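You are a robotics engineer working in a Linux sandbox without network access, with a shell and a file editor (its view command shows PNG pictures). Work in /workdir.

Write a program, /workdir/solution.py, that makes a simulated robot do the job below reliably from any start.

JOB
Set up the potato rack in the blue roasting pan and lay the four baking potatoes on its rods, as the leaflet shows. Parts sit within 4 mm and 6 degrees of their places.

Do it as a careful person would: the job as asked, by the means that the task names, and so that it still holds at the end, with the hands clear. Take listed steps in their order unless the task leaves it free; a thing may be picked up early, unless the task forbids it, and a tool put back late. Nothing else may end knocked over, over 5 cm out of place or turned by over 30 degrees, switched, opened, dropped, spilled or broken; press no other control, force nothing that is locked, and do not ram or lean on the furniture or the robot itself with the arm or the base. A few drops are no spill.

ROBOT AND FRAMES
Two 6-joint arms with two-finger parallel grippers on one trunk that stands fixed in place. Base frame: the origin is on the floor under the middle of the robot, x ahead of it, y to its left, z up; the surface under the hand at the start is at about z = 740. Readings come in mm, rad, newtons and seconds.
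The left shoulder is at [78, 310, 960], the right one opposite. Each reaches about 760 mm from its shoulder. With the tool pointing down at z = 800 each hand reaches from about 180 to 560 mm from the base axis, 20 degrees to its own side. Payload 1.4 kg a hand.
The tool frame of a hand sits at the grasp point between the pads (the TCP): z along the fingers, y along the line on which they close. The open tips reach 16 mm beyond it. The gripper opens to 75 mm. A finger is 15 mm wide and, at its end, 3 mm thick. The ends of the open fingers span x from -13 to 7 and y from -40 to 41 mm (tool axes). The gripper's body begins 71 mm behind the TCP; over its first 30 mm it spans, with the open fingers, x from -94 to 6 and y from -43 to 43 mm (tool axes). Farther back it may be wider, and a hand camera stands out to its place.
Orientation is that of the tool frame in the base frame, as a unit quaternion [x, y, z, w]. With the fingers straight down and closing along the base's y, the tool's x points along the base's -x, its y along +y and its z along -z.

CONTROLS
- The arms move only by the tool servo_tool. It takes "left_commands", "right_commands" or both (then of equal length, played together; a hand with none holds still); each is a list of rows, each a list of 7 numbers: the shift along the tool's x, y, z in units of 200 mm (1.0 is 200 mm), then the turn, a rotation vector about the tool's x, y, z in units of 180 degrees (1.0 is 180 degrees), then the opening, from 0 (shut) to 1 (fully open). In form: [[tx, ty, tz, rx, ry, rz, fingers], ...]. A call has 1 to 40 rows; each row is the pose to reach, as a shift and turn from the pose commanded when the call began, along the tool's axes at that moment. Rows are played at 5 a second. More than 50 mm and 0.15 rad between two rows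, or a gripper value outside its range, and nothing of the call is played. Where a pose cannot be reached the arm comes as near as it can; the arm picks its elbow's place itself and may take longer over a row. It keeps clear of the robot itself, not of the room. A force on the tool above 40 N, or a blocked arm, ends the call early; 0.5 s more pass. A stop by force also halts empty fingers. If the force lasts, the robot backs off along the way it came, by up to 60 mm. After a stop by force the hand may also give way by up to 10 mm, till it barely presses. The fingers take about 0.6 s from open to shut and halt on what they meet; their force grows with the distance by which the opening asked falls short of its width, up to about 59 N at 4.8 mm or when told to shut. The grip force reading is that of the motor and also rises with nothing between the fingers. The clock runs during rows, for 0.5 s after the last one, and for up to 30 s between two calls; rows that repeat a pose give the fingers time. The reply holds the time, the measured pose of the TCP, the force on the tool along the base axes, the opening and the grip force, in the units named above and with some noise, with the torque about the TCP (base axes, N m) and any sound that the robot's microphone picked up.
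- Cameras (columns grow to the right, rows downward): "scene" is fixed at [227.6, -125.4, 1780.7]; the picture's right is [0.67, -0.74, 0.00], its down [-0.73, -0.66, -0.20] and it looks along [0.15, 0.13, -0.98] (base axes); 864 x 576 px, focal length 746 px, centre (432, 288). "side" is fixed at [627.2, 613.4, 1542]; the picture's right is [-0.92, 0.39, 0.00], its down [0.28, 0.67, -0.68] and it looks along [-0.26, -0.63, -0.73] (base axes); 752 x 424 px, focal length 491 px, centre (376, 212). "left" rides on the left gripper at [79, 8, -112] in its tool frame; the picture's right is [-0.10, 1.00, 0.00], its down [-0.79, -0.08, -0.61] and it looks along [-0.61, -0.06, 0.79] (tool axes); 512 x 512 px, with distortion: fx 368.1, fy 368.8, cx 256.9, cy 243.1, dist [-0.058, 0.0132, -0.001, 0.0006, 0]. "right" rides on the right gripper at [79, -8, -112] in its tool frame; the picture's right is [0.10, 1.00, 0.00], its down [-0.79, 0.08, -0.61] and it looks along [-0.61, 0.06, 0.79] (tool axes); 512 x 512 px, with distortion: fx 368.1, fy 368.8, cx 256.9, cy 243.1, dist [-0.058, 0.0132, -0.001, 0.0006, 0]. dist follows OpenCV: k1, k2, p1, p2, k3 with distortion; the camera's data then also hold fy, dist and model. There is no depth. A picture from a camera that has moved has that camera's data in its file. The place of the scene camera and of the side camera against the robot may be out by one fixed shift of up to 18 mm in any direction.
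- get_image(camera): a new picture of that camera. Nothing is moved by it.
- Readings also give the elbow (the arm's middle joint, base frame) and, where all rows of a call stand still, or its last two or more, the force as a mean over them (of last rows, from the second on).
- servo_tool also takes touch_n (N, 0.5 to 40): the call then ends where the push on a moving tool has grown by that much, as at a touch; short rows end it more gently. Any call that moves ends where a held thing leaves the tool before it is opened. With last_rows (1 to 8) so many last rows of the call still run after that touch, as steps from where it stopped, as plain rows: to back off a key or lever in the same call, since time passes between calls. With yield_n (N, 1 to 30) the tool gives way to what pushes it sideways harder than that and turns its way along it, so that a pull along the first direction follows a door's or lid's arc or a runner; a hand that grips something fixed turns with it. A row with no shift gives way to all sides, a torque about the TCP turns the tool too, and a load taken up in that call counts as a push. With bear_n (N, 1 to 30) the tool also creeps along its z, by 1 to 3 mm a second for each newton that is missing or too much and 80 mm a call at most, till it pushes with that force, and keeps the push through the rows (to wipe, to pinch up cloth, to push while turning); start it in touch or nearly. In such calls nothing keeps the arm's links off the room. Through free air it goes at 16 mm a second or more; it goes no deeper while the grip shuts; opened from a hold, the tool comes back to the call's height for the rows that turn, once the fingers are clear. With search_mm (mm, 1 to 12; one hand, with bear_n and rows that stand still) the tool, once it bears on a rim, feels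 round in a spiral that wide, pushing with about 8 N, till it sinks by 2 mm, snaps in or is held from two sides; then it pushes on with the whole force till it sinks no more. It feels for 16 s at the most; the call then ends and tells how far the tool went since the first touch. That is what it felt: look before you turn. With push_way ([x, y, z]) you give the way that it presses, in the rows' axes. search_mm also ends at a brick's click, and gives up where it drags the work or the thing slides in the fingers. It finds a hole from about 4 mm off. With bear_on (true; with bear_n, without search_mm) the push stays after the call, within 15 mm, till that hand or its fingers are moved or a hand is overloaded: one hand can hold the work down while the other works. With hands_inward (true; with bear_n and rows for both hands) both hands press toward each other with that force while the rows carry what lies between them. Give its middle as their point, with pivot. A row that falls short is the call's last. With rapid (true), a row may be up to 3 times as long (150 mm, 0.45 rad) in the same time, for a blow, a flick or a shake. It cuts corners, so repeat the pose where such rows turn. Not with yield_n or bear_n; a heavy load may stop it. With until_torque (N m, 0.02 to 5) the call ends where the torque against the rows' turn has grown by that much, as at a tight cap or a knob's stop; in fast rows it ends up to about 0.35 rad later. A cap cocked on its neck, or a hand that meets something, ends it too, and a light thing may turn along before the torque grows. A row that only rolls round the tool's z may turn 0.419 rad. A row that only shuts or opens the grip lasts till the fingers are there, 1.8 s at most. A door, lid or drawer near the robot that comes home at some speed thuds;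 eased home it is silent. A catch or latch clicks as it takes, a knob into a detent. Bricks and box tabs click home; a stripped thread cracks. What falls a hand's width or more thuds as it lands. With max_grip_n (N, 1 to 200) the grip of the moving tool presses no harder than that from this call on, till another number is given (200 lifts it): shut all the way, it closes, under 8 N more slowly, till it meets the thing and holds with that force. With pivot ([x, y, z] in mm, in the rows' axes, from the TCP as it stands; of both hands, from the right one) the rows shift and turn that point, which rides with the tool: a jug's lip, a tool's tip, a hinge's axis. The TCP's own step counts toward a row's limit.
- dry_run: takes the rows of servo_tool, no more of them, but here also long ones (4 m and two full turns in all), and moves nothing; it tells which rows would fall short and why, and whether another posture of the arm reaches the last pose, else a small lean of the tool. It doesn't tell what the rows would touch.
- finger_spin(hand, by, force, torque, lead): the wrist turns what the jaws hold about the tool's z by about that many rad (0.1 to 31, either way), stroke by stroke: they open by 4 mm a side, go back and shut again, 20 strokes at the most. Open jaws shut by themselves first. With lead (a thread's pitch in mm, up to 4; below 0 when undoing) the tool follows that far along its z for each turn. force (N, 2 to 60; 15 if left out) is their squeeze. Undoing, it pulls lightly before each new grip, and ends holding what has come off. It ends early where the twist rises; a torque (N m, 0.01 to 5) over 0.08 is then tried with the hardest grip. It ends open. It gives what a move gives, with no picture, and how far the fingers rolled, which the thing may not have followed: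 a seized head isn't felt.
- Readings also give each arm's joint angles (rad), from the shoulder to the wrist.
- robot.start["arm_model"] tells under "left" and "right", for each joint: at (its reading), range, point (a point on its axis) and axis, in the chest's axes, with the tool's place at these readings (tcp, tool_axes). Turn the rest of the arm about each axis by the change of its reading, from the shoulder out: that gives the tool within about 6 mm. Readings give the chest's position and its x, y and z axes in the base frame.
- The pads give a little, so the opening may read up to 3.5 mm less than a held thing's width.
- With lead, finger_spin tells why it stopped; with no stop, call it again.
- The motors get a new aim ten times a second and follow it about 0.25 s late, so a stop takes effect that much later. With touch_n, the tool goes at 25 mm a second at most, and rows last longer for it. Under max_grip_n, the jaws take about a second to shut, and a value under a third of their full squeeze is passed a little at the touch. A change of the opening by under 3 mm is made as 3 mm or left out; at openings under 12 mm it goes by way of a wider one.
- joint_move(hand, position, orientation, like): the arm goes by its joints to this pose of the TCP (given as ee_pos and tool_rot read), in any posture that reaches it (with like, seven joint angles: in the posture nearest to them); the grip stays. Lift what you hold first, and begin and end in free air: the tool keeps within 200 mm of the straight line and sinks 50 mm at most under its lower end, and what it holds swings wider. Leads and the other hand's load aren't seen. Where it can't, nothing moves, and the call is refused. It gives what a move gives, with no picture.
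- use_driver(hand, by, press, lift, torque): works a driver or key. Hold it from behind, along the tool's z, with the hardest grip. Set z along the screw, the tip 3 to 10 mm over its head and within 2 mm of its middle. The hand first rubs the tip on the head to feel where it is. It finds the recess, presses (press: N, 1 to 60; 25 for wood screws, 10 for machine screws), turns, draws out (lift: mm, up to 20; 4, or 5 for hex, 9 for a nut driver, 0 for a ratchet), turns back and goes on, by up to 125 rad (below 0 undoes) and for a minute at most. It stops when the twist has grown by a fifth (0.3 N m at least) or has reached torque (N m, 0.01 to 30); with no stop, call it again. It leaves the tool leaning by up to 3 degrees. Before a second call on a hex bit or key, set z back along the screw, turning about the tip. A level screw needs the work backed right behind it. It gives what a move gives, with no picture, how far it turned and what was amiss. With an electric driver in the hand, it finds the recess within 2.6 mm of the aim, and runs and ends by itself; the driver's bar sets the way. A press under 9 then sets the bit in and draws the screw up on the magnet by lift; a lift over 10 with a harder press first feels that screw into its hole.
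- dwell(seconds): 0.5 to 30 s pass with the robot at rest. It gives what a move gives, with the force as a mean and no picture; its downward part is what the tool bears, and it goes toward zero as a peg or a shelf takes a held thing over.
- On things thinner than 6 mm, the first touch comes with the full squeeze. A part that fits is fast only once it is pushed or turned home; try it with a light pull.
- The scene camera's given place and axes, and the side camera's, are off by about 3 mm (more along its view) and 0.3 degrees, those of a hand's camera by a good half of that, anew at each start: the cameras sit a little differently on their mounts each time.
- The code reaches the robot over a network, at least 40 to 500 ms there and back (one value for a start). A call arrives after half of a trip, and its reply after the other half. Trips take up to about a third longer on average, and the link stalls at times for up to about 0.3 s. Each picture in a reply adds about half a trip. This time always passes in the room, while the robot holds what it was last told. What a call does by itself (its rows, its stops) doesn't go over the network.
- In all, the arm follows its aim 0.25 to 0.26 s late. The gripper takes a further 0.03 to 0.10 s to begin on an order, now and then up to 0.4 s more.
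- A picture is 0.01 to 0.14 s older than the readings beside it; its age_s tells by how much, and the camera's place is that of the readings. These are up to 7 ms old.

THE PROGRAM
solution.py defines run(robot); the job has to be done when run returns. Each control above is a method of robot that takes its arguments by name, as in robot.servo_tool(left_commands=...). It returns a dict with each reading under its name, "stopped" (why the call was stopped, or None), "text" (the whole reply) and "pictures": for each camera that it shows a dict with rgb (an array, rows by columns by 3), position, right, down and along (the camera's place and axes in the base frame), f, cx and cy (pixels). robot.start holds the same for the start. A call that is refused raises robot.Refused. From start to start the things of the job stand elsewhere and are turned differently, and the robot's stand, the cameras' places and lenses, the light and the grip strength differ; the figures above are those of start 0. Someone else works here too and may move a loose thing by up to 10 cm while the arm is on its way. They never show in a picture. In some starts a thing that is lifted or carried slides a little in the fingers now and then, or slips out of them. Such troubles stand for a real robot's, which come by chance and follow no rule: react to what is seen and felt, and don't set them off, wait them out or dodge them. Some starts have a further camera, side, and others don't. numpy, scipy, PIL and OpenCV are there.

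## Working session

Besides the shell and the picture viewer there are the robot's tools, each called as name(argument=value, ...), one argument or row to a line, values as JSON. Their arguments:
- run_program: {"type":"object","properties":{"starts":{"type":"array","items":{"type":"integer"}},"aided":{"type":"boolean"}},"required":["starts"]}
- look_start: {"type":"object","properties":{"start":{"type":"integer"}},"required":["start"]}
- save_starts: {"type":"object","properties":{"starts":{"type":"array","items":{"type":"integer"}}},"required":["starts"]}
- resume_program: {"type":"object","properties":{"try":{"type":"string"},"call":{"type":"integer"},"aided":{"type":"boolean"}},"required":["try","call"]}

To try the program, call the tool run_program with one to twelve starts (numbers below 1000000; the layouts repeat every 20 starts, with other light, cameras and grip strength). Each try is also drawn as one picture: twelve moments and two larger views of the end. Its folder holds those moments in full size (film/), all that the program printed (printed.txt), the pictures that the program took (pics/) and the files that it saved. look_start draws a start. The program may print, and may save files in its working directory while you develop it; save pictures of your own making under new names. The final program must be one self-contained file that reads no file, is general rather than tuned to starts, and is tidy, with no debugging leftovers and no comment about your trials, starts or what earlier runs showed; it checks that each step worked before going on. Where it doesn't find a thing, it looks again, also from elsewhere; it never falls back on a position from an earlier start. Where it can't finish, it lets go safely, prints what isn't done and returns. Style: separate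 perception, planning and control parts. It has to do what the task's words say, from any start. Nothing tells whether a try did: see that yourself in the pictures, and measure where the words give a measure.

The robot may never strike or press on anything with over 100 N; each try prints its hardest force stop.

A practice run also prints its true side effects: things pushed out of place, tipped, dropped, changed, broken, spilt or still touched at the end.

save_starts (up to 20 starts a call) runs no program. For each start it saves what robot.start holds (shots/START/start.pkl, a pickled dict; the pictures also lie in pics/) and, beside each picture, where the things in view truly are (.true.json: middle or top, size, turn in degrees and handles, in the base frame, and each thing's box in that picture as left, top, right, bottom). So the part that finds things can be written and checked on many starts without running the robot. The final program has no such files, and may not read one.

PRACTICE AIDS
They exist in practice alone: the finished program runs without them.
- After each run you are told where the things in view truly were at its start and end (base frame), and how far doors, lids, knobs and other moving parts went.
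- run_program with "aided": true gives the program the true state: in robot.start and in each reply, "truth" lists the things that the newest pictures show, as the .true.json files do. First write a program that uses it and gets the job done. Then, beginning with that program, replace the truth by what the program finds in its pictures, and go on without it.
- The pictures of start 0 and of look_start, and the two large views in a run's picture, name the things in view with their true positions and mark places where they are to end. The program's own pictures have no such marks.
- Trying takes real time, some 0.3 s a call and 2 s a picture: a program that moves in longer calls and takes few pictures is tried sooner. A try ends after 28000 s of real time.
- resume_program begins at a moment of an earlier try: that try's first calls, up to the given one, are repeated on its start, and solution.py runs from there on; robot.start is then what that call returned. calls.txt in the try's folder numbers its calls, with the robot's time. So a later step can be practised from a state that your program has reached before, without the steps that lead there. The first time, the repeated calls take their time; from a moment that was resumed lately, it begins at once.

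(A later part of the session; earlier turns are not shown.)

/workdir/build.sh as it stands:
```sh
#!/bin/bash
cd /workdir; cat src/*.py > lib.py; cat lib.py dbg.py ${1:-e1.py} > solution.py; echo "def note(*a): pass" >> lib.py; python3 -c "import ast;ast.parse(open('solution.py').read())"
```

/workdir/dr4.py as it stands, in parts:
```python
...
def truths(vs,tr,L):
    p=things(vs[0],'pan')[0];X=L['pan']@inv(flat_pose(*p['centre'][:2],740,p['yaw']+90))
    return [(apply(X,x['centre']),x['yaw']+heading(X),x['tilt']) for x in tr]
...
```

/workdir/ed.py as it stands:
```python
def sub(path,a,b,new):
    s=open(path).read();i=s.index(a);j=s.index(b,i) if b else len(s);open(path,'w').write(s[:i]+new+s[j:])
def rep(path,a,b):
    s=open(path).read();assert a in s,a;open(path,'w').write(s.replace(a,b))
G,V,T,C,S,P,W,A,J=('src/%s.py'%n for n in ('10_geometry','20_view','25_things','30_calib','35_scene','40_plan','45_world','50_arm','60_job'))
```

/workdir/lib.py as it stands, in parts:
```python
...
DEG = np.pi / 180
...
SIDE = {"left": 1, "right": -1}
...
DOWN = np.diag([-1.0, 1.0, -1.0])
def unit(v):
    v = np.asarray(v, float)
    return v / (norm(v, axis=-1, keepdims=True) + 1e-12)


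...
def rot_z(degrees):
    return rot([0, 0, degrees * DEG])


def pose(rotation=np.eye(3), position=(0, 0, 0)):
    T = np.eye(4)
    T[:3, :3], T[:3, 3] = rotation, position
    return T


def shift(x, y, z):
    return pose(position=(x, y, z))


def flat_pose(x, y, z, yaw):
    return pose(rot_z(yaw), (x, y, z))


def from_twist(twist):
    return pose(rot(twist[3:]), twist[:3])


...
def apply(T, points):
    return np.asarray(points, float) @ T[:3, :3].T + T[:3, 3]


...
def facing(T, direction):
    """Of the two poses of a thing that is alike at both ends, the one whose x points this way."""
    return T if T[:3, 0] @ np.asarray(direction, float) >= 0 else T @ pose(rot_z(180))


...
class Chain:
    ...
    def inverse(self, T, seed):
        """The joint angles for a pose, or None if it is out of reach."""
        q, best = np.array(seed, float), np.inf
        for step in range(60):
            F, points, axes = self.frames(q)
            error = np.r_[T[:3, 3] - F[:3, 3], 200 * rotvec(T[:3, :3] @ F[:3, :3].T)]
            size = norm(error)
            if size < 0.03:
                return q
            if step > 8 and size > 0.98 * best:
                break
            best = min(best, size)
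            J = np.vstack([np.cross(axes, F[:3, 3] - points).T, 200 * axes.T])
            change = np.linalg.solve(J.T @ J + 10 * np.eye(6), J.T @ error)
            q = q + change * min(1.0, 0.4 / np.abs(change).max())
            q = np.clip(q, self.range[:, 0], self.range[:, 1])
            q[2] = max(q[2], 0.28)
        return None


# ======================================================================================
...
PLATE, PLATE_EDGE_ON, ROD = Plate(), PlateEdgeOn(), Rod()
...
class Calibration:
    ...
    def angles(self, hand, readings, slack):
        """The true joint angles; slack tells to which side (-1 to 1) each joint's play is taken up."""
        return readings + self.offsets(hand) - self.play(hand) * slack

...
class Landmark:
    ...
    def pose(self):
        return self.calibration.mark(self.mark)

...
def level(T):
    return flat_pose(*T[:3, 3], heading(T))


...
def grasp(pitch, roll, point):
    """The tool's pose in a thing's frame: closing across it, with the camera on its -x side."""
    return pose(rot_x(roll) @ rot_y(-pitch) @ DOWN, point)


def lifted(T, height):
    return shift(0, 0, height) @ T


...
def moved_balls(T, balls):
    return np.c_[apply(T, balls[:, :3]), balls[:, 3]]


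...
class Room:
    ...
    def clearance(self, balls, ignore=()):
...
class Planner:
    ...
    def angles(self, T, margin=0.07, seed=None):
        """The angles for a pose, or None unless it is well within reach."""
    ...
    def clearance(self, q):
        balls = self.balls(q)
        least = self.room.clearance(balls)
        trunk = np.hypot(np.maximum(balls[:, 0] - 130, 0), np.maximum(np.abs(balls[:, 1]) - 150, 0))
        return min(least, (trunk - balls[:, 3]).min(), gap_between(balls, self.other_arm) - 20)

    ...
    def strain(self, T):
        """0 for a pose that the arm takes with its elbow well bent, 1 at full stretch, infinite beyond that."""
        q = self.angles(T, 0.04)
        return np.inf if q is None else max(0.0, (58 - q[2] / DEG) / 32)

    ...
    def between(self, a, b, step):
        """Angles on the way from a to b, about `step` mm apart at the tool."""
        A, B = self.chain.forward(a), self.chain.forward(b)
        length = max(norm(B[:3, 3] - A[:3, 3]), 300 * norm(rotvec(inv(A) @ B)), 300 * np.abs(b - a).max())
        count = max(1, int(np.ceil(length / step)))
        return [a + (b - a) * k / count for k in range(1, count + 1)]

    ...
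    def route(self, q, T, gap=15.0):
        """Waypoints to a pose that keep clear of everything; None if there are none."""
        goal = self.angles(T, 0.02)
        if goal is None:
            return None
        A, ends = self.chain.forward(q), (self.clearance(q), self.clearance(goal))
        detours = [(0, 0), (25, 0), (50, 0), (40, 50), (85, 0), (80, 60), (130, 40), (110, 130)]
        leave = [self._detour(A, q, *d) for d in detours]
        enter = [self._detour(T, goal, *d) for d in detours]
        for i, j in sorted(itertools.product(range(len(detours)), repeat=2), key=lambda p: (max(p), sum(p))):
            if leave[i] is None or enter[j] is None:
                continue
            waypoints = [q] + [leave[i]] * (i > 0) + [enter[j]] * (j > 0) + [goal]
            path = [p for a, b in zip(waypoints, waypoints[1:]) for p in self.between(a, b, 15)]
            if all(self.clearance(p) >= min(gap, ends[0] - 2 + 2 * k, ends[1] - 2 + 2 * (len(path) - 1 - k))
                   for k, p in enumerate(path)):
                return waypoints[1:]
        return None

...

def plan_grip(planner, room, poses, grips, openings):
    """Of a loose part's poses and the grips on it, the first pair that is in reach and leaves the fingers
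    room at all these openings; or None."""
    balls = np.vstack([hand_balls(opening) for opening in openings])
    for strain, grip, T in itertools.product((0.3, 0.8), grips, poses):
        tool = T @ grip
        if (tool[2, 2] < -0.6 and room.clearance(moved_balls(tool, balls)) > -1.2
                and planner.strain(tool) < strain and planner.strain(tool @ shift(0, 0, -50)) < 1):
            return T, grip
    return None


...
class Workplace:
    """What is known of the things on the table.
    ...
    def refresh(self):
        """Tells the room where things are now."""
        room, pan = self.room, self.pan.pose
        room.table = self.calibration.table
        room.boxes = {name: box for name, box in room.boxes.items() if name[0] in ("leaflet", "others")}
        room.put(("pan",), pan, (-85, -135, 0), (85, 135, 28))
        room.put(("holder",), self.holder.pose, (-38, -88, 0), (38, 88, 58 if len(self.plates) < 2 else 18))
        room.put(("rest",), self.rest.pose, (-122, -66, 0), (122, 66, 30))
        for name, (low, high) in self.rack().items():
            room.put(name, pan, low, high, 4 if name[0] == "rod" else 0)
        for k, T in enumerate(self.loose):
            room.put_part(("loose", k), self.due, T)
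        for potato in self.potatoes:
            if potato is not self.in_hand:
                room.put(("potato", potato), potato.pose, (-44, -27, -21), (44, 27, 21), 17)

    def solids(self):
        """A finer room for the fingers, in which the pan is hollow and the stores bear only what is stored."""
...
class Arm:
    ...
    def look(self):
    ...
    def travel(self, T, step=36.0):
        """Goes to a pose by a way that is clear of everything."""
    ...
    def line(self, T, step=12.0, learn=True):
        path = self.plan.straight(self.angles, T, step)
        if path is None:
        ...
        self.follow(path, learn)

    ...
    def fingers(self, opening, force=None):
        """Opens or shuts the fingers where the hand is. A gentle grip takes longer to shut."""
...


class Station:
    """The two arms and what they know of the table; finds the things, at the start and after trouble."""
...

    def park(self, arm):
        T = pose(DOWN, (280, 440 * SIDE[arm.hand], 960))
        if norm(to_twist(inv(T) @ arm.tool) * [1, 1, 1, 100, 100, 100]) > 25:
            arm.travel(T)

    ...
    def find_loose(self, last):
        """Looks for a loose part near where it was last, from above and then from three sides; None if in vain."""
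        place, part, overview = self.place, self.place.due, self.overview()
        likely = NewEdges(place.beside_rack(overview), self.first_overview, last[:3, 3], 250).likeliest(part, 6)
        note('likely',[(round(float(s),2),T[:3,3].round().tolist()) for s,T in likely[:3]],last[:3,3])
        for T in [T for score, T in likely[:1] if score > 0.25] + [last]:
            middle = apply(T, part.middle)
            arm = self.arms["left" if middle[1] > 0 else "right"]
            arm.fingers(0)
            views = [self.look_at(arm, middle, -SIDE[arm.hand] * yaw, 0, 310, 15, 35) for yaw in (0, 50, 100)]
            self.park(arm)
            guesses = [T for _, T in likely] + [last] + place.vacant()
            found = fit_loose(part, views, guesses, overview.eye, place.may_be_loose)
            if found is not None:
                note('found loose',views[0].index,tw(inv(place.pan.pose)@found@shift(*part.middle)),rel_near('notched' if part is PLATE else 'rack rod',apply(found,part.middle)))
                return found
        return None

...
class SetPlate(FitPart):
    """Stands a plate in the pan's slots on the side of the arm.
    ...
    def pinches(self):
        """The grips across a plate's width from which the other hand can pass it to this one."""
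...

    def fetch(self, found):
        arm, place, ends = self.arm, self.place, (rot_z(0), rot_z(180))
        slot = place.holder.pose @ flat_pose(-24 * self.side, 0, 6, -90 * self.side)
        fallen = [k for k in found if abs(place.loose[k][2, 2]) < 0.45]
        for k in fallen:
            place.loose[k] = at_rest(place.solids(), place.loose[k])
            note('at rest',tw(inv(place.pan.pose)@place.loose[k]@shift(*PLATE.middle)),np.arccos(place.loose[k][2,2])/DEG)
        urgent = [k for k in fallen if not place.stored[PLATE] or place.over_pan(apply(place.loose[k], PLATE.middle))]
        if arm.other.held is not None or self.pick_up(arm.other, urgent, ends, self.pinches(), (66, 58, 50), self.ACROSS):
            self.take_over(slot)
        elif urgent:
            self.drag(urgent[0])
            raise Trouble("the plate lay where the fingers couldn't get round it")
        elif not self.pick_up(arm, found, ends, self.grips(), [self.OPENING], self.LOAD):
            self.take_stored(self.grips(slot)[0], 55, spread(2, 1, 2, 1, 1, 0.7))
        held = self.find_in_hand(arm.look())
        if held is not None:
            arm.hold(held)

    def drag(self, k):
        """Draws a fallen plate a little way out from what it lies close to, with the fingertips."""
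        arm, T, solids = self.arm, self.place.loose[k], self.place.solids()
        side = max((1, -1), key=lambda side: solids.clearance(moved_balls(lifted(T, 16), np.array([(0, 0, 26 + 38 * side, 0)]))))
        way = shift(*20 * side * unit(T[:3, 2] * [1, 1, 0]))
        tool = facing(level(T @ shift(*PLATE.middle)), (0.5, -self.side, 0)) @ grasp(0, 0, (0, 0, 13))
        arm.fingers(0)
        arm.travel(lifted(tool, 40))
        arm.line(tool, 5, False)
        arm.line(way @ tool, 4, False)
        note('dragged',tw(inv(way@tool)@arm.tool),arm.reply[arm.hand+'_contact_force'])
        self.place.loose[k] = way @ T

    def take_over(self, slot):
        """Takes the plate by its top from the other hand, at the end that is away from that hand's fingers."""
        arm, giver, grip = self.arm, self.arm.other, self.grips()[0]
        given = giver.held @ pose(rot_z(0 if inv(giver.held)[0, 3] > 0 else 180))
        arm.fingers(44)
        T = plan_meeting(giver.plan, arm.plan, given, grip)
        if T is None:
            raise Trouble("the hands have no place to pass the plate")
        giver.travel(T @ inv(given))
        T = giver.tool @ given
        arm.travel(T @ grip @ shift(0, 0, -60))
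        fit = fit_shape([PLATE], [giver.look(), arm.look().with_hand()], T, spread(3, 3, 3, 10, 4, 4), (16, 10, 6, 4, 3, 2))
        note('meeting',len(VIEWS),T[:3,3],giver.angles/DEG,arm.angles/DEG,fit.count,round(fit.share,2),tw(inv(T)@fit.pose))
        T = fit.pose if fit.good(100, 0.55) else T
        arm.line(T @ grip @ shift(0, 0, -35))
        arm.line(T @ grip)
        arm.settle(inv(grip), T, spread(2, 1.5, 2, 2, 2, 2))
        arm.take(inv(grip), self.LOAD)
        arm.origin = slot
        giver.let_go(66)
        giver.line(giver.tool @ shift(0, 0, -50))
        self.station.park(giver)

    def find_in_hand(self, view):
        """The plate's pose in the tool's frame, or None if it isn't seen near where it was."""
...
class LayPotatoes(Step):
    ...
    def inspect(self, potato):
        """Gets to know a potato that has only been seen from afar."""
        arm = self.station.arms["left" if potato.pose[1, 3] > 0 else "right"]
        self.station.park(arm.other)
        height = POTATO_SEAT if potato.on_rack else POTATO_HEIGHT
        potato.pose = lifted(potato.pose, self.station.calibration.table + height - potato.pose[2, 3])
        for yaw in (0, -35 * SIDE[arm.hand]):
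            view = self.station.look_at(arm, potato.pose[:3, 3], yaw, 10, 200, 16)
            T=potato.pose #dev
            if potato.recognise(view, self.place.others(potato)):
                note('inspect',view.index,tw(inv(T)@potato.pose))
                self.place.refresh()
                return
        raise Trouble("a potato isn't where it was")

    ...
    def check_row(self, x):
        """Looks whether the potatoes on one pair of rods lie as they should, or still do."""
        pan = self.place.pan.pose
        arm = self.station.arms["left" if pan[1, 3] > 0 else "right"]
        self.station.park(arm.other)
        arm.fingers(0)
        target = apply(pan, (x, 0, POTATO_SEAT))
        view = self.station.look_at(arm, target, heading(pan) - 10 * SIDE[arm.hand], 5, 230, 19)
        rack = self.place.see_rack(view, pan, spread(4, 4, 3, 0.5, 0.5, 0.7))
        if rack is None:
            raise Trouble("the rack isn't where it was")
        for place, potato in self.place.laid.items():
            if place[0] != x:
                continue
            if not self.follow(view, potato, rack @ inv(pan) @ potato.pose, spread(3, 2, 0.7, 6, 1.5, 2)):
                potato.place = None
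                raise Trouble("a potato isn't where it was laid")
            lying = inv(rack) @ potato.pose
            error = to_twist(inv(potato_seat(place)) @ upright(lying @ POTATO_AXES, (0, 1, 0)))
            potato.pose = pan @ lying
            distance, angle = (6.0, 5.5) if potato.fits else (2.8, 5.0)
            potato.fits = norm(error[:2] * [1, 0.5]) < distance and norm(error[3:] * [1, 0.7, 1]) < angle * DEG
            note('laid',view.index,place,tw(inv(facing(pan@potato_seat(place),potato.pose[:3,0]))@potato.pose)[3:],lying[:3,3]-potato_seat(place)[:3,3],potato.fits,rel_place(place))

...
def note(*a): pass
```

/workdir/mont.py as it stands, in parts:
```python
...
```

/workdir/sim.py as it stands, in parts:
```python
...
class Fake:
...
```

run_program(
  starts=[1,9,3,12,16,18],
  aided=true,
)

```text
start 1: the program ran to its end; ended at 263 s after 135 calls; force stops 0; side effects: none; picture: runs/031_start1/film.png
truly, at the start (base frame, mm): roasting pan middle [585.0, 0.0, 754.0], turned -90.0 degrees; notched plate middle [394.0, 27.0, 772.0], turned -80.0 degrees; notched plate middle [441.0, 35.0, 772.0], turned -80.0 degrees; rack rod middle [490.0, -190.0, 762.0], turned 11.0 degrees; rack rod middle [496.0, -223.0, 762.0], turned 11.0 degrees; rack rod middle [502.0, -255.0, 762.0], turned 11.0 degrees; rack rod middle [508.0, -287.0, 762.0], turned 11.0 degrees; baking potato middle [484.0, 190.0, 760.0], turned -6.0 degrees; baking potato middle [486.0, 288.0, 760.0], turned 175.0 degrees; baking potato middle [611.0, 200.0, 760.0], turned -178.0 degrees; baking potato middle [610.0, 278.0, 760.0], turned 7.0 degrees; spacer sleeve middle [430.0, -480.0, 761.0], turned -90.0 degrees; spacer sleeve middle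 [430.0, -550.0, 761.0], turned -90.0 degrees; ricing disc middle [530.0, -450.0, 761.0], turned -90.0 degrees; disc rest middle [530.0, -450.0, 750.0], turned -90.0 degrees; press plunger middle [530.0, -550.0, 797.0], turned -90.0 degrees
truly, at the end (base frame, mm): roasting pan middle [585.0, 0.0, 754.0], turned -90.0 degrees; notched plate middle [585.0, 110.0, 770.0], turned 0.0 degrees; notched plate middle [584.0, -110.0, 770.0], turned 180.0 degrees; rack rod middle [490.0, -190.0, 762.0], turned 11.0 degrees; rack rod middle [496.0, -223.0, 762.0], turned 11.0 degrees; rack rod middle [502.0, -255.0, 762.0], turned 11.0 degrees; rack rod middle [508.0, -287.0, 762.0], turned 11.0 degrees; baking potato middle [484.0, 190.0, 760.0], turned -6.0 degrees; baking potato middle [486.0, 288.0, 760.0], turned 175.0 degrees; baking potato middle [611.0, 200.0, 760.0], turned -178.0 degrees; baking potato middle [610.0, 278.0, 760.0], turned 7.0 degrees; spacer sleeve middle [430.0, -480.0, 761.0], turned -90.0 degrees; spacer sleeve middle [430.0, -550.0, 761.0], turned -90.0 degrees; ricing disc middle [530.0, -450.0, 761.0], turned -90.0 degrees; disc rest middle [530.0, -450.0, 750.0], turned -90.0 degrees; press plunger middle [530.0, -550.0, 797.0], turned -90.0 degrees
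Trouble with the right plate: the right arm can't reach there
  !! 31 stopped in row 5 (right hand): the held thing left the tool; the commanded pose is now the measured one []
Trouble with the right plate: the move ended early: stopped in row 5 (right hand): the held thing left the tool; the commanded pose is now the measured one
INJECT slide left
Trouble with the left plate: the plate has slid in the fingers
left to do 0

start 9: the program ran to its end; ended at 721 s after 264 calls; force stops 0; side effects: none; picture: runs/031_start9/film.png
truly, at the start (base frame, mm): roasting pan middle [585.0, 50.0, 754.0], turned -90.0 degrees; notched plate middle [395.0, -10.0, 772.0], turned -102.0 degrees; notched plate middle [442.0, -20.0, 772.0], turned -102.0 degrees; rack rod middle [497.0, -172.0, 762.0], turned 11.0 degrees; rack rod middle [503.0, -204.0, 762.0], turned 11.0 degrees; rack rod middle [510.0, -237.0, 762.0], turned 11.0 degrees; rack rod middle [516.0, -269.0, 762.0], turned 11.0 degrees; baking potato middle [484.0, 240.0, 760.0], turned -6.0 degrees; baking potato middle [486.0, 338.0, 760.0], turned 175.0 degrees; baking potato middle [611.0, 250.0, 760.0], turned -178.0 degrees; baking potato middle [610.0, 328.0, 760.0], turned 7.0 degrees; spacer sleeve middle [430.0, -430.0, 761.0], turned -90.0 degrees; spacer sleeve middle [430.0, -500.0, 761.0], turned -90.0 degrees; ricing disc middle [530.0, -400.0, 761.0], turned -90.0 degrees; press plunger middle [530.0, -500.0, 797.0], turned -90.0 degrees; disc rest middle [530.0, -400.0, 750.0], turned -90.0 degrees
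truly, at the end (base frame, mm): roasting pan middle [585.0, 50.0, 754.0], turned -90.0 degrees; notched plate middle [585.0, -60.0, 770.0], turned 180.0 degrees; notched plate middle [337.0, -1.0, 742.0], turned -113.0 degrees; rack rod middle [497.0, -172.0, 762.0], turned 11.0 degrees; rack rod middle [503.0, -204.0, 762.0], turned 11.0 degrees; rack rod middle [510.0, -237.0, 762.0], turned 11.0 degrees; rack rod middle [516.0, -269.0, 762.0], turned 11.0 degrees; baking potato middle [484.0, 240.0, 760.0], turned -6.0 degrees; baking potato middle [486.0, 338.0, 760.0], turned 175.0 degrees; baking potato middle [611.0, 250.0, 760.0], turned -178.0 degrees; baking potato middle [610.0, 328.0, 760.0], turned 7.0 degrees; spacer sleeve middle [430.0, -430.0, 761.0], turned -90.0 degrees; spacer sleeve middle [430.0, -500.0, 761.0], turned -90.0 degrees; ricing disc middle [530.0, -400.0, 761.0], turned -90.0 degrees; press plunger middle [530.0, -500.0, 797.0], turned -90.0 degrees; disc rest middle [530.0, -400.0, 750.0], turned -90.0 degrees
INJECT topple right 17
Trouble with the right plate: injected
INJECT slide left
Trouble with the left plate: the plate has slid in the fingers
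Trouble with the left plate: no free way for the right arm
Trouble with the left plate: no free way for the right arm
Trouble with the left plate: no free way for the right arm
Trouble with the left plate: no free way for the right arm
Trouble with the left plate: no free way for the right arm
Trouble with the left plate: no free way for the right arm
Trouble with the left plate: no free way for the right arm
left to do 1

start 3: the program ran to its end; ended at 652 s after 221 calls; force stops 0; side effects: none; picture: runs/031_start3/film.png
truly, at the start (base frame, mm): roasting pan middle [535.0, 0.0, 754.0], turned -90.0 degrees; notched plate middle [331.0, -12.0, 772.0], turned -96.0 degrees; notched plate middle [379.0, -17.0, 772.0], turned -96.0 degrees; rack rod middle [453.0, -218.0, 762.0], turned -8.0 degrees; rack rod middle [448.0, -251.0, 762.0], turned -8.0 degrees; rack rod middle [443.0, -284.0, 762.0], turned -8.0 degrees; rack rod middle [438.0, -316.0, 762.0], turned -8.0 degrees; baking potato middle [434.0, 190.0, 760.0], turned -6.0 degrees; baking potato middle [436.0, 288.0, 760.0], turned 175.0 degrees; baking potato middle [561.0, 200.0, 760.0], turned -178.0 degrees; baking potato middle [560.0, 278.0, 760.0], turned 7.0 degrees; plate holder middle [355.0, -15.0, 749.0], turned -96.0 degrees; rod rest middle [445.0, -268.0, 751.0], turned -98.0 degrees; spacer sleeve middle [380.0, -480.0, 761.0], turned -90.0 degrees; ricing disc middle [480.0, -450.0, 761.0], turned -90.0 degrees; disc rest middle [480.0, -450.0, 750.0], turned -90.0 degrees
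truly, at the end (base frame, mm): roasting pan middle [535.0, 0.0, 754.0], turned -90.0 degrees; notched plate middle [534.0, -110.0, 770.0], turned -180.0 degrees; notched plate middle [405.0, -29.0, 754.0], turned -96.0 degrees; rack rod middle [453.0, -218.0, 762.0], turned -8.0 degrees; rack rod middle [448.0, -251.0, 762.0], turned -8.0 degrees; rack rod middle [443.0, -284.0, 762.0], turned -8.0 degrees; rack rod middle [438.0, -316.0, 762.0], turned -8.0 degrees; baking potato middle [434.0, 190.0, 760.0], turned -6.0 degrees; baking potato middle [436.0, 288.0, 760.0], turned 175.0 degrees; baking potato middle [561.0, 200.0, 760.0], turned -178.0 degrees; baking potato middle [560.0, 278.0, 760.0], turned 7.0 degrees; spacer sleeve middle [380.0, -480.0, 761.0], turned -90.0 degrees; spacer sleeve middle [380.0, -550.0, 761.0], turned -90.0 degrees; ricing disc middle [480.0, -450.0, 761.0], turned -90.0 degrees; disc rest middle [480.0, -450.0, 750.0], turned -90.0 degrees; press plunger middle [480.0, -550.0, 797.0], turned -90.0 degrees
INJECT topple right 15
Trouble with the right plate: injected
Trouble with the left plate: the plate lay where the fingers couldn't get round it
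Trouble with the left plate: the plate lay where the fingers couldn't get round it
Trouble with the left plate: the plate lay where the fingers couldn't get round it
Trouble with the left plate: the plate lay where the fingers couldn't get round it
Trouble with the left plate: the plate lay where the fingers couldn't get round it
Trouble with the left plate: the plate lay where the fingers couldn't get round it
Trouble with the left plate: the plate lay where the fingers couldn't get round it
Trouble with the left plate: the plate lay where the fingers couldn't get round it
left to do 1

start 12: the program ran to its end; ended at 416 s after 187 calls; force stops 0; side effects: none; picture: runs/031_start12/film.png
truly, at the start (base frame, mm): roasting pan middle [576.0, -63.0, 754.0], turned -90.0 degrees; notched plate middle [397.0, -96.0, 772.0], turned -97.0 degrees; notched plate middle [444.0, -102.0, 772.0], turned -97.0 degrees; rack rod middle [540.0, -285.0, 762.0], turned -18.0 degrees; rack rod middle [529.0, -317.0, 762.0], turned -18.0 degrees; rack rod middle [519.0, -348.0, 762.0], turned -18.0 degrees; rack rod middle [509.0, -379.0, 762.0], turned -18.0 degrees; baking potato middle [484.0, 140.0, 760.0], turned -6.0 degrees; baking potato middle [486.0, 238.0, 760.0], turned 175.0 degrees; baking potato middle [611.0, 150.0, 760.0], turned -178.0 degrees; baking potato middle [610.0, 228.0, 760.0], turned 7.0 degrees; spacer sleeve middle [430.0, -530.0, 761.0], turned -90.0 degrees; spacer sleeve middle [430.0, -600.0, 761.0], turned -90.0 degrees; ricing disc middle [530.0, -500.0, 761.0], turned -90.0 degrees; disc rest middle [530.0, -500.0, 750.0], turned -90.0 degrees; press plunger middle [530.0, -600.0, 797.0], turned -90.0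 degrees
truly, at the end (base frame, mm): roasting pan middle [576.0, -63.0, 754.0], turned -90.0 degrees; notched plate middle [576.0, -173.0, 770.0], turned -180.0 degrees; notched plate middle [574.0, 47.0, 770.0], turned 0.0 degrees; rack rod middle [540.0, -285.0, 762.0], turned -18.0 degrees; rack rod middle [529.0, -317.0, 762.0], turned -18.0 degrees; rack rod middle [519.0, -348.0, 762.0], turned -18.0 degrees; rack rod middle [509.0, -379.0, 762.0], turned -18.0 degrees; baking potato middle [484.0, 140.0, 760.0], turned -6.0 degrees; baking potato middle [486.0, 238.0, 760.0], turned 175.0 degrees; baking potato middle [611.0, 150.0, 760.0], turned -178.0 degrees; baking potato middle [610.0, 228.0, 760.0], turned 7.0 degrees; spacer sleeve middle [430.0, -530.0, 761.0], turned -90.0 degrees; spacer sleeve middle [430.0, -600.0, 761.0], turned -90.0 degrees; ricing disc middle [530.0, -500.0, 761.0], turned -90.0 degrees; disc rest middle [530.0, -500.0, 750.0], turned -90.0 degrees; rod rest middle [524.0, -333.0, 751.0], turned -108.0 degrees
INJECT topple right 15
Trouble with the right plate: injected
Trouble with the left plate: no free way for the left arm
INJECT slide left
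Trouble with the left plate: the plate has slid in the fingers
left to do 0

start 16: the program ran to its end; ended at 332 s after 168 calls; force stops 0; side effects: none; picture: runs/031_start16/film.png
truly, at the start (base frame, mm): roasting pan middle [518.0, -1.0, 754.0], turned -89.0 degrees; notched plate middle [333.0, -48.0, 772.0], turned -91.0 degrees; notched plate middle [381.0, -49.0, 772.0], turned -91.0 degrees; rack rod middle [485.0, -233.0, 762.0], turned 1.0 degrees; rack rod middle [485.0, -266.0, 762.0], turned 1.0 degrees; rack rod middle [486.0, -299.0, 762.0], turned 1.0 degrees; rack rod middle [487.0, -332.0, 762.0], turned 1.0 degrees; baking potato middle [434.0, 190.0, 760.0], turned -6.0 degrees; baking potato middle [436.0, 288.0, 760.0], turned 175.0 degrees; baking potato middle [561.0, 200.0, 760.0], turned -178.0 degrees; baking potato middle [560.0, 278.0, 760.0], turned 7.0 degrees; spacer sleeve middle [380.0, -480.0, 761.0], turned -90.0 degrees; spacer sleeve middle [380.0, -550.0, 761.0], turned -90.0 degrees; ricing disc middle [480.0, -450.0, 761.0], turned -90.0 degrees; disc rest middle [480.0, -450.0, 750.0], turned -90.0 degrees; press plunger middle [480.0, -550.0, 797.0], turned -90.0 degrees
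truly, at the end (base frame, mm): roasting pan middle [517.0, -1.0, 754.0], turned -89.0 degrees; notched plate middle [519.0, -111.0, 770.0], turned -179.0 degrees; notched plate middle [516.0, 109.0, 770.0], turned 1.0 degrees; rack rod middle [485.0, -233.0, 762.0], turned 1.0 degrees; rack rod middle [485.0, -266.0, 762.0], turned 1.0 degrees; rack rod middle [486.0, -299.0, 762.0], turned 1.0 degrees; rack rod middle [487.0, -332.0, 762.0], turned 1.0 degrees; baking potato middle [434.0, 190.0, 760.0], turned -6.0 degrees; baking potato middle [436.0, 288.0, 760.0], turned 175.0 degrees; baking potato middle [561.0, 200.0, 760.0], turned -178.0 degrees; baking potato middle [560.0, 278.0, 760.0], turned 7.0 degrees; spacer sleeve middle [380.0, -480.0, 761.0], turned -90.0 degrees; spacer sleeve middle [380.0, -550.0, 761.0], turned -90.0 degrees; ricing disc middle [480.0, -450.0, 761.0], turned -90.0 degrees; disc rest middle [480.0, -450.0, 750.0], turned -90.0 degrees; press plunger middle [480.0, -550.0, 797.0], turned -90.0 degrees
INJECT topple right 21
Trouble with the right plate: injected
INJECT slide left
Trouble with the left plate: the plate has slid in the fingers
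left to do 0

start 18: the program ran to its end; ended at 531 s after 181 calls; force stops 0; side effects: none; picture: runs/031_start18/film.png
truly, at the start (base frame, mm): roasting pan middle [584.0, -7.0, 754.0], turned -90.0 degrees; notched plate middle [382.0, -47.0, 772.0], turned -95.0 degrees; notched plate middle [429.0, -50.0, 772.0], turned -95.0 degrees; rack rod middle [476.0, -184.0, 762.0], turned 2.0 degrees; rack rod middle [476.0, -217.0, 762.0], turned 2.0 degrees; rack rod middle [477.0, -250.0, 762.0], turned 2.0 degrees; rack rod middle [478.0, -283.0, 762.0], turned 2.0 degrees; baking potato middle [484.0, 190.0, 760.0], turned -6.0 degrees; baking potato middle [486.0, 288.0, 760.0], turned 175.0 degrees; baking potato middle [611.0, 200.0, 760.0], turned -178.0 degrees; baking potato middle [610.0, 278.0, 760.0], turned 7.0 degrees; spacer sleeve middle [430.0, -480.0, 761.0], turned -90.0 degrees; spacer sleeve middle [430.0, -550.0, 761.0], turned -90.0 degrees; ricing disc middle [530.0, -450.0, 761.0], turned -90.0 degrees; disc rest middle [530.0, -450.0, 750.0], turned -90.0 degrees; press plunger middle [530.0, -550.0, 797.0], turned -90.0 degrees
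truly, at the end (base frame, mm): roasting pan middle [584.0, -7.0, 754.0], turned -90.0 degrees; notched plate middle [584.0, -117.0, 770.0], turned -180.0 degrees; notched plate middle [468.0, -60.0, 742.0], turned -94.0 degrees; rack rod middle [476.0, -184.0, 762.0], turned 2.0 degrees; rack rod middle [476.0, -217.0, 762.0], turned 2.0 degrees; rack rod middle [477.0, -250.0, 762.0], turned 2.0 degrees; rack rod middle [478.0, -283.0, 762.0], turned 2.0 degrees; baking potato middle [484.0, 190.0, 760.0], turned -6.0 degrees; baking potato middle [486.0, 288.0, 760.0], turned 175.0 degrees; baking potato middle [611.0, 200.0, 760.0], turned -178.0 degrees; baking potato middle [610.0, 278.0, 760.0], turned 7.0 degrees; spacer sleeve middle [430.0, -480.0, 761.0], turned -90.0 degrees; spacer sleeve middle [430.0, -550.0, 761.0], turned -90.0 degrees; ricing disc middle [530.0, -450.0, 761.0], turned -90.0 degrees; disc rest middle [530.0, -450.0, 750.0], turned -90.0 degrees; press plunger middle [530.0, -550.0, 797.0], turned -90.0 degrees
INJECT topple right 17
Trouble with the right plate: injected
Trouble with the left plate: no free way for the left arm
Trouble with the left plate: no free way for the left arm
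Trouble with the left plate: no free way for the left arm
Trouble with the left plate: no free way for the left arm
Trouble with the left plate: no free way for the left arm
Trouble with the left plate: no free way for the left arm
Trouble with the left plate: no free way for the left arm
Trouble with the left plate: no free way for the left arm
left to do 1
```

```bash
cd /workdir && for s in 1 9 3 12 16 18; do echo "== $s"; grep -v "^   fit" runs/031_start$s/log.txt | grep "INJECT\|TROUBLE\|found loose\|grip plan\|^dragged\|meeting\|MOVED" | cut -c1-140 | head -16; done
```

```text
== 1
TROUBLE the right plate the right arm can't reach there 9
TROUBLE the right plate the move ended early: stopped in row 5 (right hand): the held thing left the tool; the commanded pose is now the mea
found loose 9 [-141.93   25.24   36.29   -5.04    2.69  100.03] ('TRUE', [-142.0, 25.0, 38.0], -79, 5)
grip plan right [-38.   0.  36.   0. -20.   0.]
INJECT slide left
TROUBLE the left plate the plate has slid in the fingers 21
found loose 21 [-193.9    31.04   34.29    4.3    -2.91  100.56] ('TRUE', [-193.0, 31.0, 38.0], -79, 4)
grip plan left [-38.   0.  36.   0. -23.   0.]
== 9
INJECT topple right 17
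TROUBLE the right plate injected 9
found loose 9 [-120.86  -83.21   25.58   71.9    53.63   61.71] ('TRUE', [-122.0, -82.0, 26.0], -105, 83)
grip plan right None
found loose 24 [-121.9   -82.44   25.23   71.88   53.6    61.6 ] ('TRUE', [-122.0, -82.0, 26.0], -105, 83)
grip plan right [-38.     9.78  28.08 -78.     0.     0.  ]
meeting 29 [389.52 -12.85 903.74] [ 39.     6.49 126.57   0.91  81.9  -97.52] [24.02 23.46 79.76 62.82 55.59 -6.18] 488 0.73 [-1.63 -2.64  0
INJECT slide left
TROUBLE the left plate the plate has slid in the fingers 31
found loose 31 [-250.2   -52.55    2.62  -77.28  -49.74   55.47] ('TRUE', [-248.0, -51.0, 2.0], -113, 90)
grip plan right [-38.  -14.5  26.   90.    0.    0. ]
TROUBLE the left plate no free way for the right arm 34
found loose 34 [-249.49  -52.85    3.63  -81.21  -52.99   53.11] ('TRUE', [-248.0, -51.0, 2.0], -113, 90)
grip plan right [-38.  -14.5  26.   90.    0.    0. ]
TROUBLE the left plate no free way for the right arm 37
found loose 37 [-250.56  -52.53    1.94  -76.1   -48.37   56.56] ('TRUE', [-248.0, -51.0, 2.0], -113, 90)
== 3
INJECT topple right 15
TROUBLE the right plate injected 9
found loose 9 [-119.84  -26.21   11.25   88.61   79.56   53.94] ('TRUE', [-120.0, -26.0, 12.0], -96, 111)
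grip plan right None
found loose 20 [-120.66  -26.45   10.81   88.68   79.55   54.17] ('TRUE', [-120.0, -26.0, 12.0], -96, 111)
grip plan right None
dragged [-2.69 13.05 -7.01 -2.89 -1.17 -0.07] [3.9, -2.1, 0.2]
TROUBLE the left plate the plate lay where the fingers couldn't get round it 23
found loose 23 [-122.75  -27.45    9.52   88.95   79.62   54.52] ('TRUE', [-122.0, -26.0, 12.0], -96, 112)
grip plan right None
dragged [-2.91 12.24 -7.4  -2.39 -1.33 -0.15] [3.8, -2.2, 1.1]
TROUBLE the left plate the plate lay where the fingers couldn't get round it 26
found loose 26 [-124.66  -27.97   10.8    89.77   80.37   53.9 ] ('TRUE', [-124.0, -27.0, 12.0], -96, 113)
grip plan right None
dragged [-3.49 13.11 -7.03 -2.89 -1.22  0.2 ] [1.8, -1.0, 0.7]
TROUBLE the left plate the plate lay where the fingers couldn't get round it 29
== 12
INJECT topple right 15
TROUBLE the right plate injected 9
found loose 9 [-104.51  -40.27   25.63   63.91   57.23   70.41] ('TRUE', [-106.0, -41.0, 26.0], -95, 79)
grip plan right None
found loose 18 [-105.26  -39.63   25.67   64.24   57.82   70.33] ('TRUE', [-106.0, -41.0, 26.0], -95, 79)
grip plan right None
TROUBLE the left plate no free way for the left arm 21
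found loose 21 [-105.06  -39.58   25.88   63.73   57.31   70.55] ('TRUE', [-106.0, -41.0, 26.0], -95, 79)
grip plan right [ 38.  -14.5  26.   90.    0.    0. ]
meeting 26 [466.97 -15.25 901.06] [15.89 34.86 94.13  6.13 46.49 55.18] [23.87 15.11 97.35 32.75 65.16 19.8 ] 437 0.79 [ 0.08  1.18 -0.5   0
INJECT slide left
TROUBLE the left plate the plate has slid in the fingers 28
found loose 28 [-178.13  -24.58   36.18    3.7    -3.67   84.07] ('TRUE', [-178.0, -26.0, 38.0], -96, 5)
grip plan left [-38.   0.  36.   0. -30.   0.]
== 16
INJECT topple right 21
TROUBLE the right plate injected 9
found loose 9 [-110.29  -49.52   24.63   60.3    56.38   72.17] ('TRUE', [-110.9, -48.1, 26.0], -94, 78)
grip plan right None
found loose 20 [-111.72  -49.65   24.43   60.86   56.85   71.96] ('TRUE', [-111.9, -48.1, 25.0], -94, 78)
grip plan right [-38.    14.42  27.52 -84.     0.     0.  ]
meeting 25 [384.98 -18.46 910.93] [ 39.88  11.3  110.44  25.59  84.49 -98.16] [ 15.99  33.83  76.48  68.57  36.77 -13.87] 429 0.81 [-0.33 -0
INJECT slide left
TROUBLE the left plate the plate has slid in the fingers 26
found loose 26 [-186.81  -40.79   32.23    3.31   -2.55   89.07] ('TRUE', [-184.7, -37.8, 38.0], -91, 5)
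grip plan left [-38.   0.  36.   0. -20.   0.]
== 18
INJECT topple right 17
TROUBLE the right plate injected 9
found loose 9 [-117.01  -52.85    2.28   66.38   61.37   68.88] ('TRUE', [-116.0, -53.0, 2.0], -94, 90)
grip plan right None
found loose 19 [-117.73  -52.11    1.64   66.92   61.83   68.71] ('TRUE', [-116.0, -53.0, 2.0], -94, 90)
grip plan right None
TROUBLE the left plate no free way for the left arm 22
found loose 22 [-118.11  -52.34    2.04   65.86   61.15   68.99] ('TRUE', [-116.0, -53.0, 2.0], -94, 90)
grip plan right None
TROUBLE the left plate no free way for the left arm 25
found loose 25 [-117.65  -52.1     1.48   66.09   61.28   69.02] ('TRUE', [-116.0, -53.0, 2.0], -94, 90)
grip plan right None
TROUBLE the left plate no free way for the left arm 28
found loose 28 [-117.98  -52.17    1.95   66.24   61.39   69.  ] ('TRUE', [-116.0, -53.0, 2.0], -94, 90)
grip plan right None
TROUBLE the left plate no free way for the left arm 31
```

```bash
cd /workdir && python3 - <<'E'
import pickle
for s in (9,16):
    M,F=pickle.load(open(f'/workdir/runs/031_start{s}/moves.pkl','rb'));T=dict(pickle.load(open(f'/workdir/runs/031_start{s}/truths.pkl','rb')))
    k=[i for i,(n,kw,r) in enumerate(M) if 'left_commands' in kw and 17<r['left_gripper_width']<19][0]
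    print(s)
    for n,kw,r in M[k-5:k+3]:
        t=T[n];t=t['things'] if isinstance(t,dict) else t
        print(n,len(list(kw.values())[0]),r['left_ee_pos'],r['left_gripper_width'],r['left_contact_force'],[(x['centre'],x['yaw'],x['tilt']) for x in t if 'notched' in x['name'] and x['centre'][0]<470])
E
grep -v "^   fit" runs/031_start9/log.txt | grep -A1 "INJECT slide"|cut -c1-120;  grep -v "^   fit" runs/031_start16/log.txt | grep -A1 "INJECT slide"|cut -c1-120
cat > rt1.py <<'E'
from dev import *
import sim
F=sim.Fake(9);st=Station(F)
pan=flat_pose(585,50,740,0)
place=Workplace(st.calibration,st.room,dict(pan=pan,holder=flat_pose(418,-15,740,-12),rest=flat_pose(506,-220,740,11),potatoes=[]));st.place=place
place.plates.append(-1);place.stored[PLATE]=[]
T=pan@from_twist(np.r_[-250.2,-52.55,2.62,np.array([-77.28,-49.74,55.47])*DEG])@shift(*-PLATE.middle);place.loose=[T];place.refresh()
arm=st.arms['right'];sp=SetPlate(st,'left')
way=plan_grip(arm.plan,place.solids(),[T,T@pose(rot_z(180))],sp.pinches(),(66,58,50));G=way[0]@way[1]@shift(0,0,-50)
arm.plan.opening=66;q=arm.plan.angles(G,0.02);print(G.round(2),q/DEG,arm.plan.clearance(q))
q0=arm.plan.angles(pose(DOWN,(280,-440,960)));print(arm.plan.route(q0,G))
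E
python3 rt1.py
```

```text
9
157 2 [397.2, 17.2, 836.7] 4.0 [0.6, -0.9, 0.0] [([396.0, -10.0, 792.0], -101.0, 1)]
158 3 [397.0, 16.8, 832.1] 4.0 [0.2, -0.2, -0.4] [([396.0, -10.0, 788.0], -101.0, 1)]
159 3 [396.3, 16.7, 828.4] 4.0 [0.1, -0.4, 1.6] [([396.0, -10.0, 784.0], -101.0, 1)]
160 3 [396.4, 16.6, 828.1] 4.0 [0.5, 0.2, 4.4] [([396.0, -10.0, 784.0], -101.0, 1)]
161 4 [396.6, 16.4, 827.6] 4.0 [1.4, 0.7, 6.4] [([396.0, -10.0, 784.0], -101.0, 0)]
162 2 [396.5, 16.5, 828.9] 18.0 [2.9, -1.4, 0.2] [([392.0, -9.0, 784.0], -101.0, 8)]
163 6 [395.7, 16.4, 879.4] 18.0 [-1.8, 1.2, -2.2] [([337.0, -1.0, 742.0], -113.0, 90)]
165 19 [287.8, 441.3, 962.9] 18.0 [0.7, -0.3, 0.2] [([337.0, -1.0, 742.0], -113.0, 90)]
16
114 2 [332.0, -9.8, 823.1] 4.0 [-0.7, -0.5, 0.7] [([333.0, -40.0, 785.0], -91.0, 1)]
115 2 [332.0, -10.3, 820.6] 4.0 [-0.2, -1.2, 0.9] [([333.0, -41.0, 782.0], -90.0, 2)]
116 2 [331.8, -10.7, 820.3] 4.0 [0.5, -0.3, 4.0] [([333.0, -41.0, 782.0], -90.0, 2)]
117 3 [333.5, -9.6, 819.9] 4.0 [-1.3, -0.1, 4.3] [([333.0, -41.0, 782.0], -90.0, 2)]
118 4 [333.6, -11.6, 817.6] 4.0 [-1.5, 0.3, 6.7] [([333.0, -42.0, 778.0], -90.0, 5)]
119 2 [332.8, -12.2, 817.9] 18.0 [-0.1, 0.4, 0.1] [([333.0, -42.0, 778.0], -90.0, 5)]
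120 6 [331.8, -12.0, 870.4] 18.0 [0.3, -0.1, -1.2] [([333.0, -42.0, 778.0], -90.0, 5)]
122 18 [282.8, 442.3, 961.8] 18.0 [0.9, 0.1, 0.7] [([333.0, -42.0, 778.0], -90.0, 5)]
INJECT slide left
plate in hand 30 158 0.74 [ -8.3    0.71 -28.9    0.18   6.77  -0.35]
INJECT slide left
plate in hand 25 140 0.64 [ -1.55  -0.22 -26.02   0.03   5.41  -0.26]
[[ -0.37  -0.93  -0.06 324.45]
 [ -0.93   0.38  -0.02 -36.5 ]
 [  0.04   0.05  -1.   808.53]
 [  0.     0.     0.     1.  ]] [ 46.58  42.72  86.21  54.25  88.26 -21.38] 8.893052022950398
[array([ 0.81,  0.71,  1.47,  1.03,  1.54, -0.37]), array([ 0.81,  0.75,  1.5 ,  0.95,  1.54, -0.37])]
```

```bash
cd /workdir && python3 - <<'E'
exec(open('ed.py').read())
rep(P,'''def plan_grip(''','''def plan_drag(room, T, away):
    """The shift across a fallen plate that leaves room on both its sides; if it is hemmed in, a shove `away`."""
    def free(way):
        return next((t for t in range(2, 44, 2) if room.clearance(moved_balls(shift(*t * way) @ lifted(T, 2), PLATE.balls)) < 0), 44)

    across = unit(T[:3, 2] * [1, 1, 0]) * np.sign(T[:3, 2] * [1, 1, 0] @ away)
    ahead, behind = free(across), free(-across)
    distance = 38 - behind if ahead + behind < 34 else (ahead - behind) / 2
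    return across * (distance if abs(distance) > 5 else 12)


def plan_grip(''')
sub(P,'''        for i, j in sorted(itertools.product(range(len(detours))''','''        return None

    def _detour''','''        pairs = sorted(itertools.product(range(len(detours)), repeat=2), key=lambda p: (max(p), sum(p)))
        for gain, (i, j) in itertools.product((2, 0.5), pairs):
            if leave[i] is None or enter[j] is None:
                continue
            waypoints = [q] + [leave[i]] * (i > 0) + [enter[j]] * (j > 0) + [goal]
            path = [p for a, b in zip(waypoints, waypoints[1:]) for p in self.between(a, b, 15)]
            if all(self.clearance(p) >= min(gap, ends[0] - 2 + gain * k, ends[1] - 2 + gain * (len(path) - 1 - k))
                   for k, p in enumerate(path)):
                return waypoints[1:]
''')
rep(W,'58 if len(self.plates) < 2 else 18','58 if self.stored[PLATE] else 18')
sub(J,'    def drag(self, k):','    def take_over','''    def drag(self, k):
        """Draws a fallen plate out from what it lies close to, with the fingertips."""
        place, T = self.place, self.place.loose[k]
        middle = apply(T, PLATE.middle)
        way = plan_drag(place.solids(), T, middle - place.pan.pose[:3, 3])
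        arm = self.station.nearest_arm(middle)
        touch = facing(level(T @ shift(*PLATE.middle)), (0.5, -SIDE[arm.hand], 0))
        tool = min((touch @ grasp(pitch, 0, (0, 0, 0)) @ shift(0, 0, -13) for pitch in (10, 20, 30)),
                   key=lambda tool: arm.plan.strain(lifted(tool, 40)))
        arm.fingers(0)
        arm.travel(lifted(tool, 40))
        arm.line(tool, 5, False)
        start, place.loose[k] = arm.tool[:3, 3], shift(*way) @ T
        for lead in range(0, 31, 6):
            if (arm.tool[:3, 3] - start) @ unit(way) < norm(way) - 3:
                arm.line(shift(*way + lead * unit(way)) @ tool, 4, False)
        note('dragged',way,arm.tool[:3,3]-start,arm.reply[arm.hand+'_contact_force'])

''')
rep(J,'self.take_over(slot)','self.take_over()');rep(J,'def take_over(self, slot)','def take_over(self)');rep(J,'''        arm.origin = slot
''','')
rep(J,'''        held = self.find_in_hand(arm.look())
        if held''','''        arm.origin = slot @ shift(0, 12, 12)
        held = self.find_in_hand(arm.look())
        if held''')
ST='src/55_station.py'
rep(ST,'''    def park(self, arm):''','''    def nearest_arm(self, point):
        return self.arms["left" if point[1] > 0 else "right"]

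    def park(self, arm):''')
rep(ST,'self.arms["left" if middle[1] > 0 else "right"]','self.nearest_arm(middle)')
rep(J,'self.station.arms["left" if potato.pose[1, 3] > 0 else "right"]','self.station.nearest_arm(potato.pose[:3, 3])')
rep(J,'self.station.arms["left" if pan[1, 3] > 0 else "right"]','self.station.nearest_arm(pan[:3, 3])')
E
./build.sh e6.py; python3 -c "
from lib import *
for side in (1,-1): print((flat_pose(-24*side,0,6,-90*side)@shift(0,12,12))[:3,3])"
```

```text
[-1.20000000e+01  7.34788079e-16  1.80000000e+01]
[1.20000000e+01 7.34788079e-16 1.80000000e+01]
```

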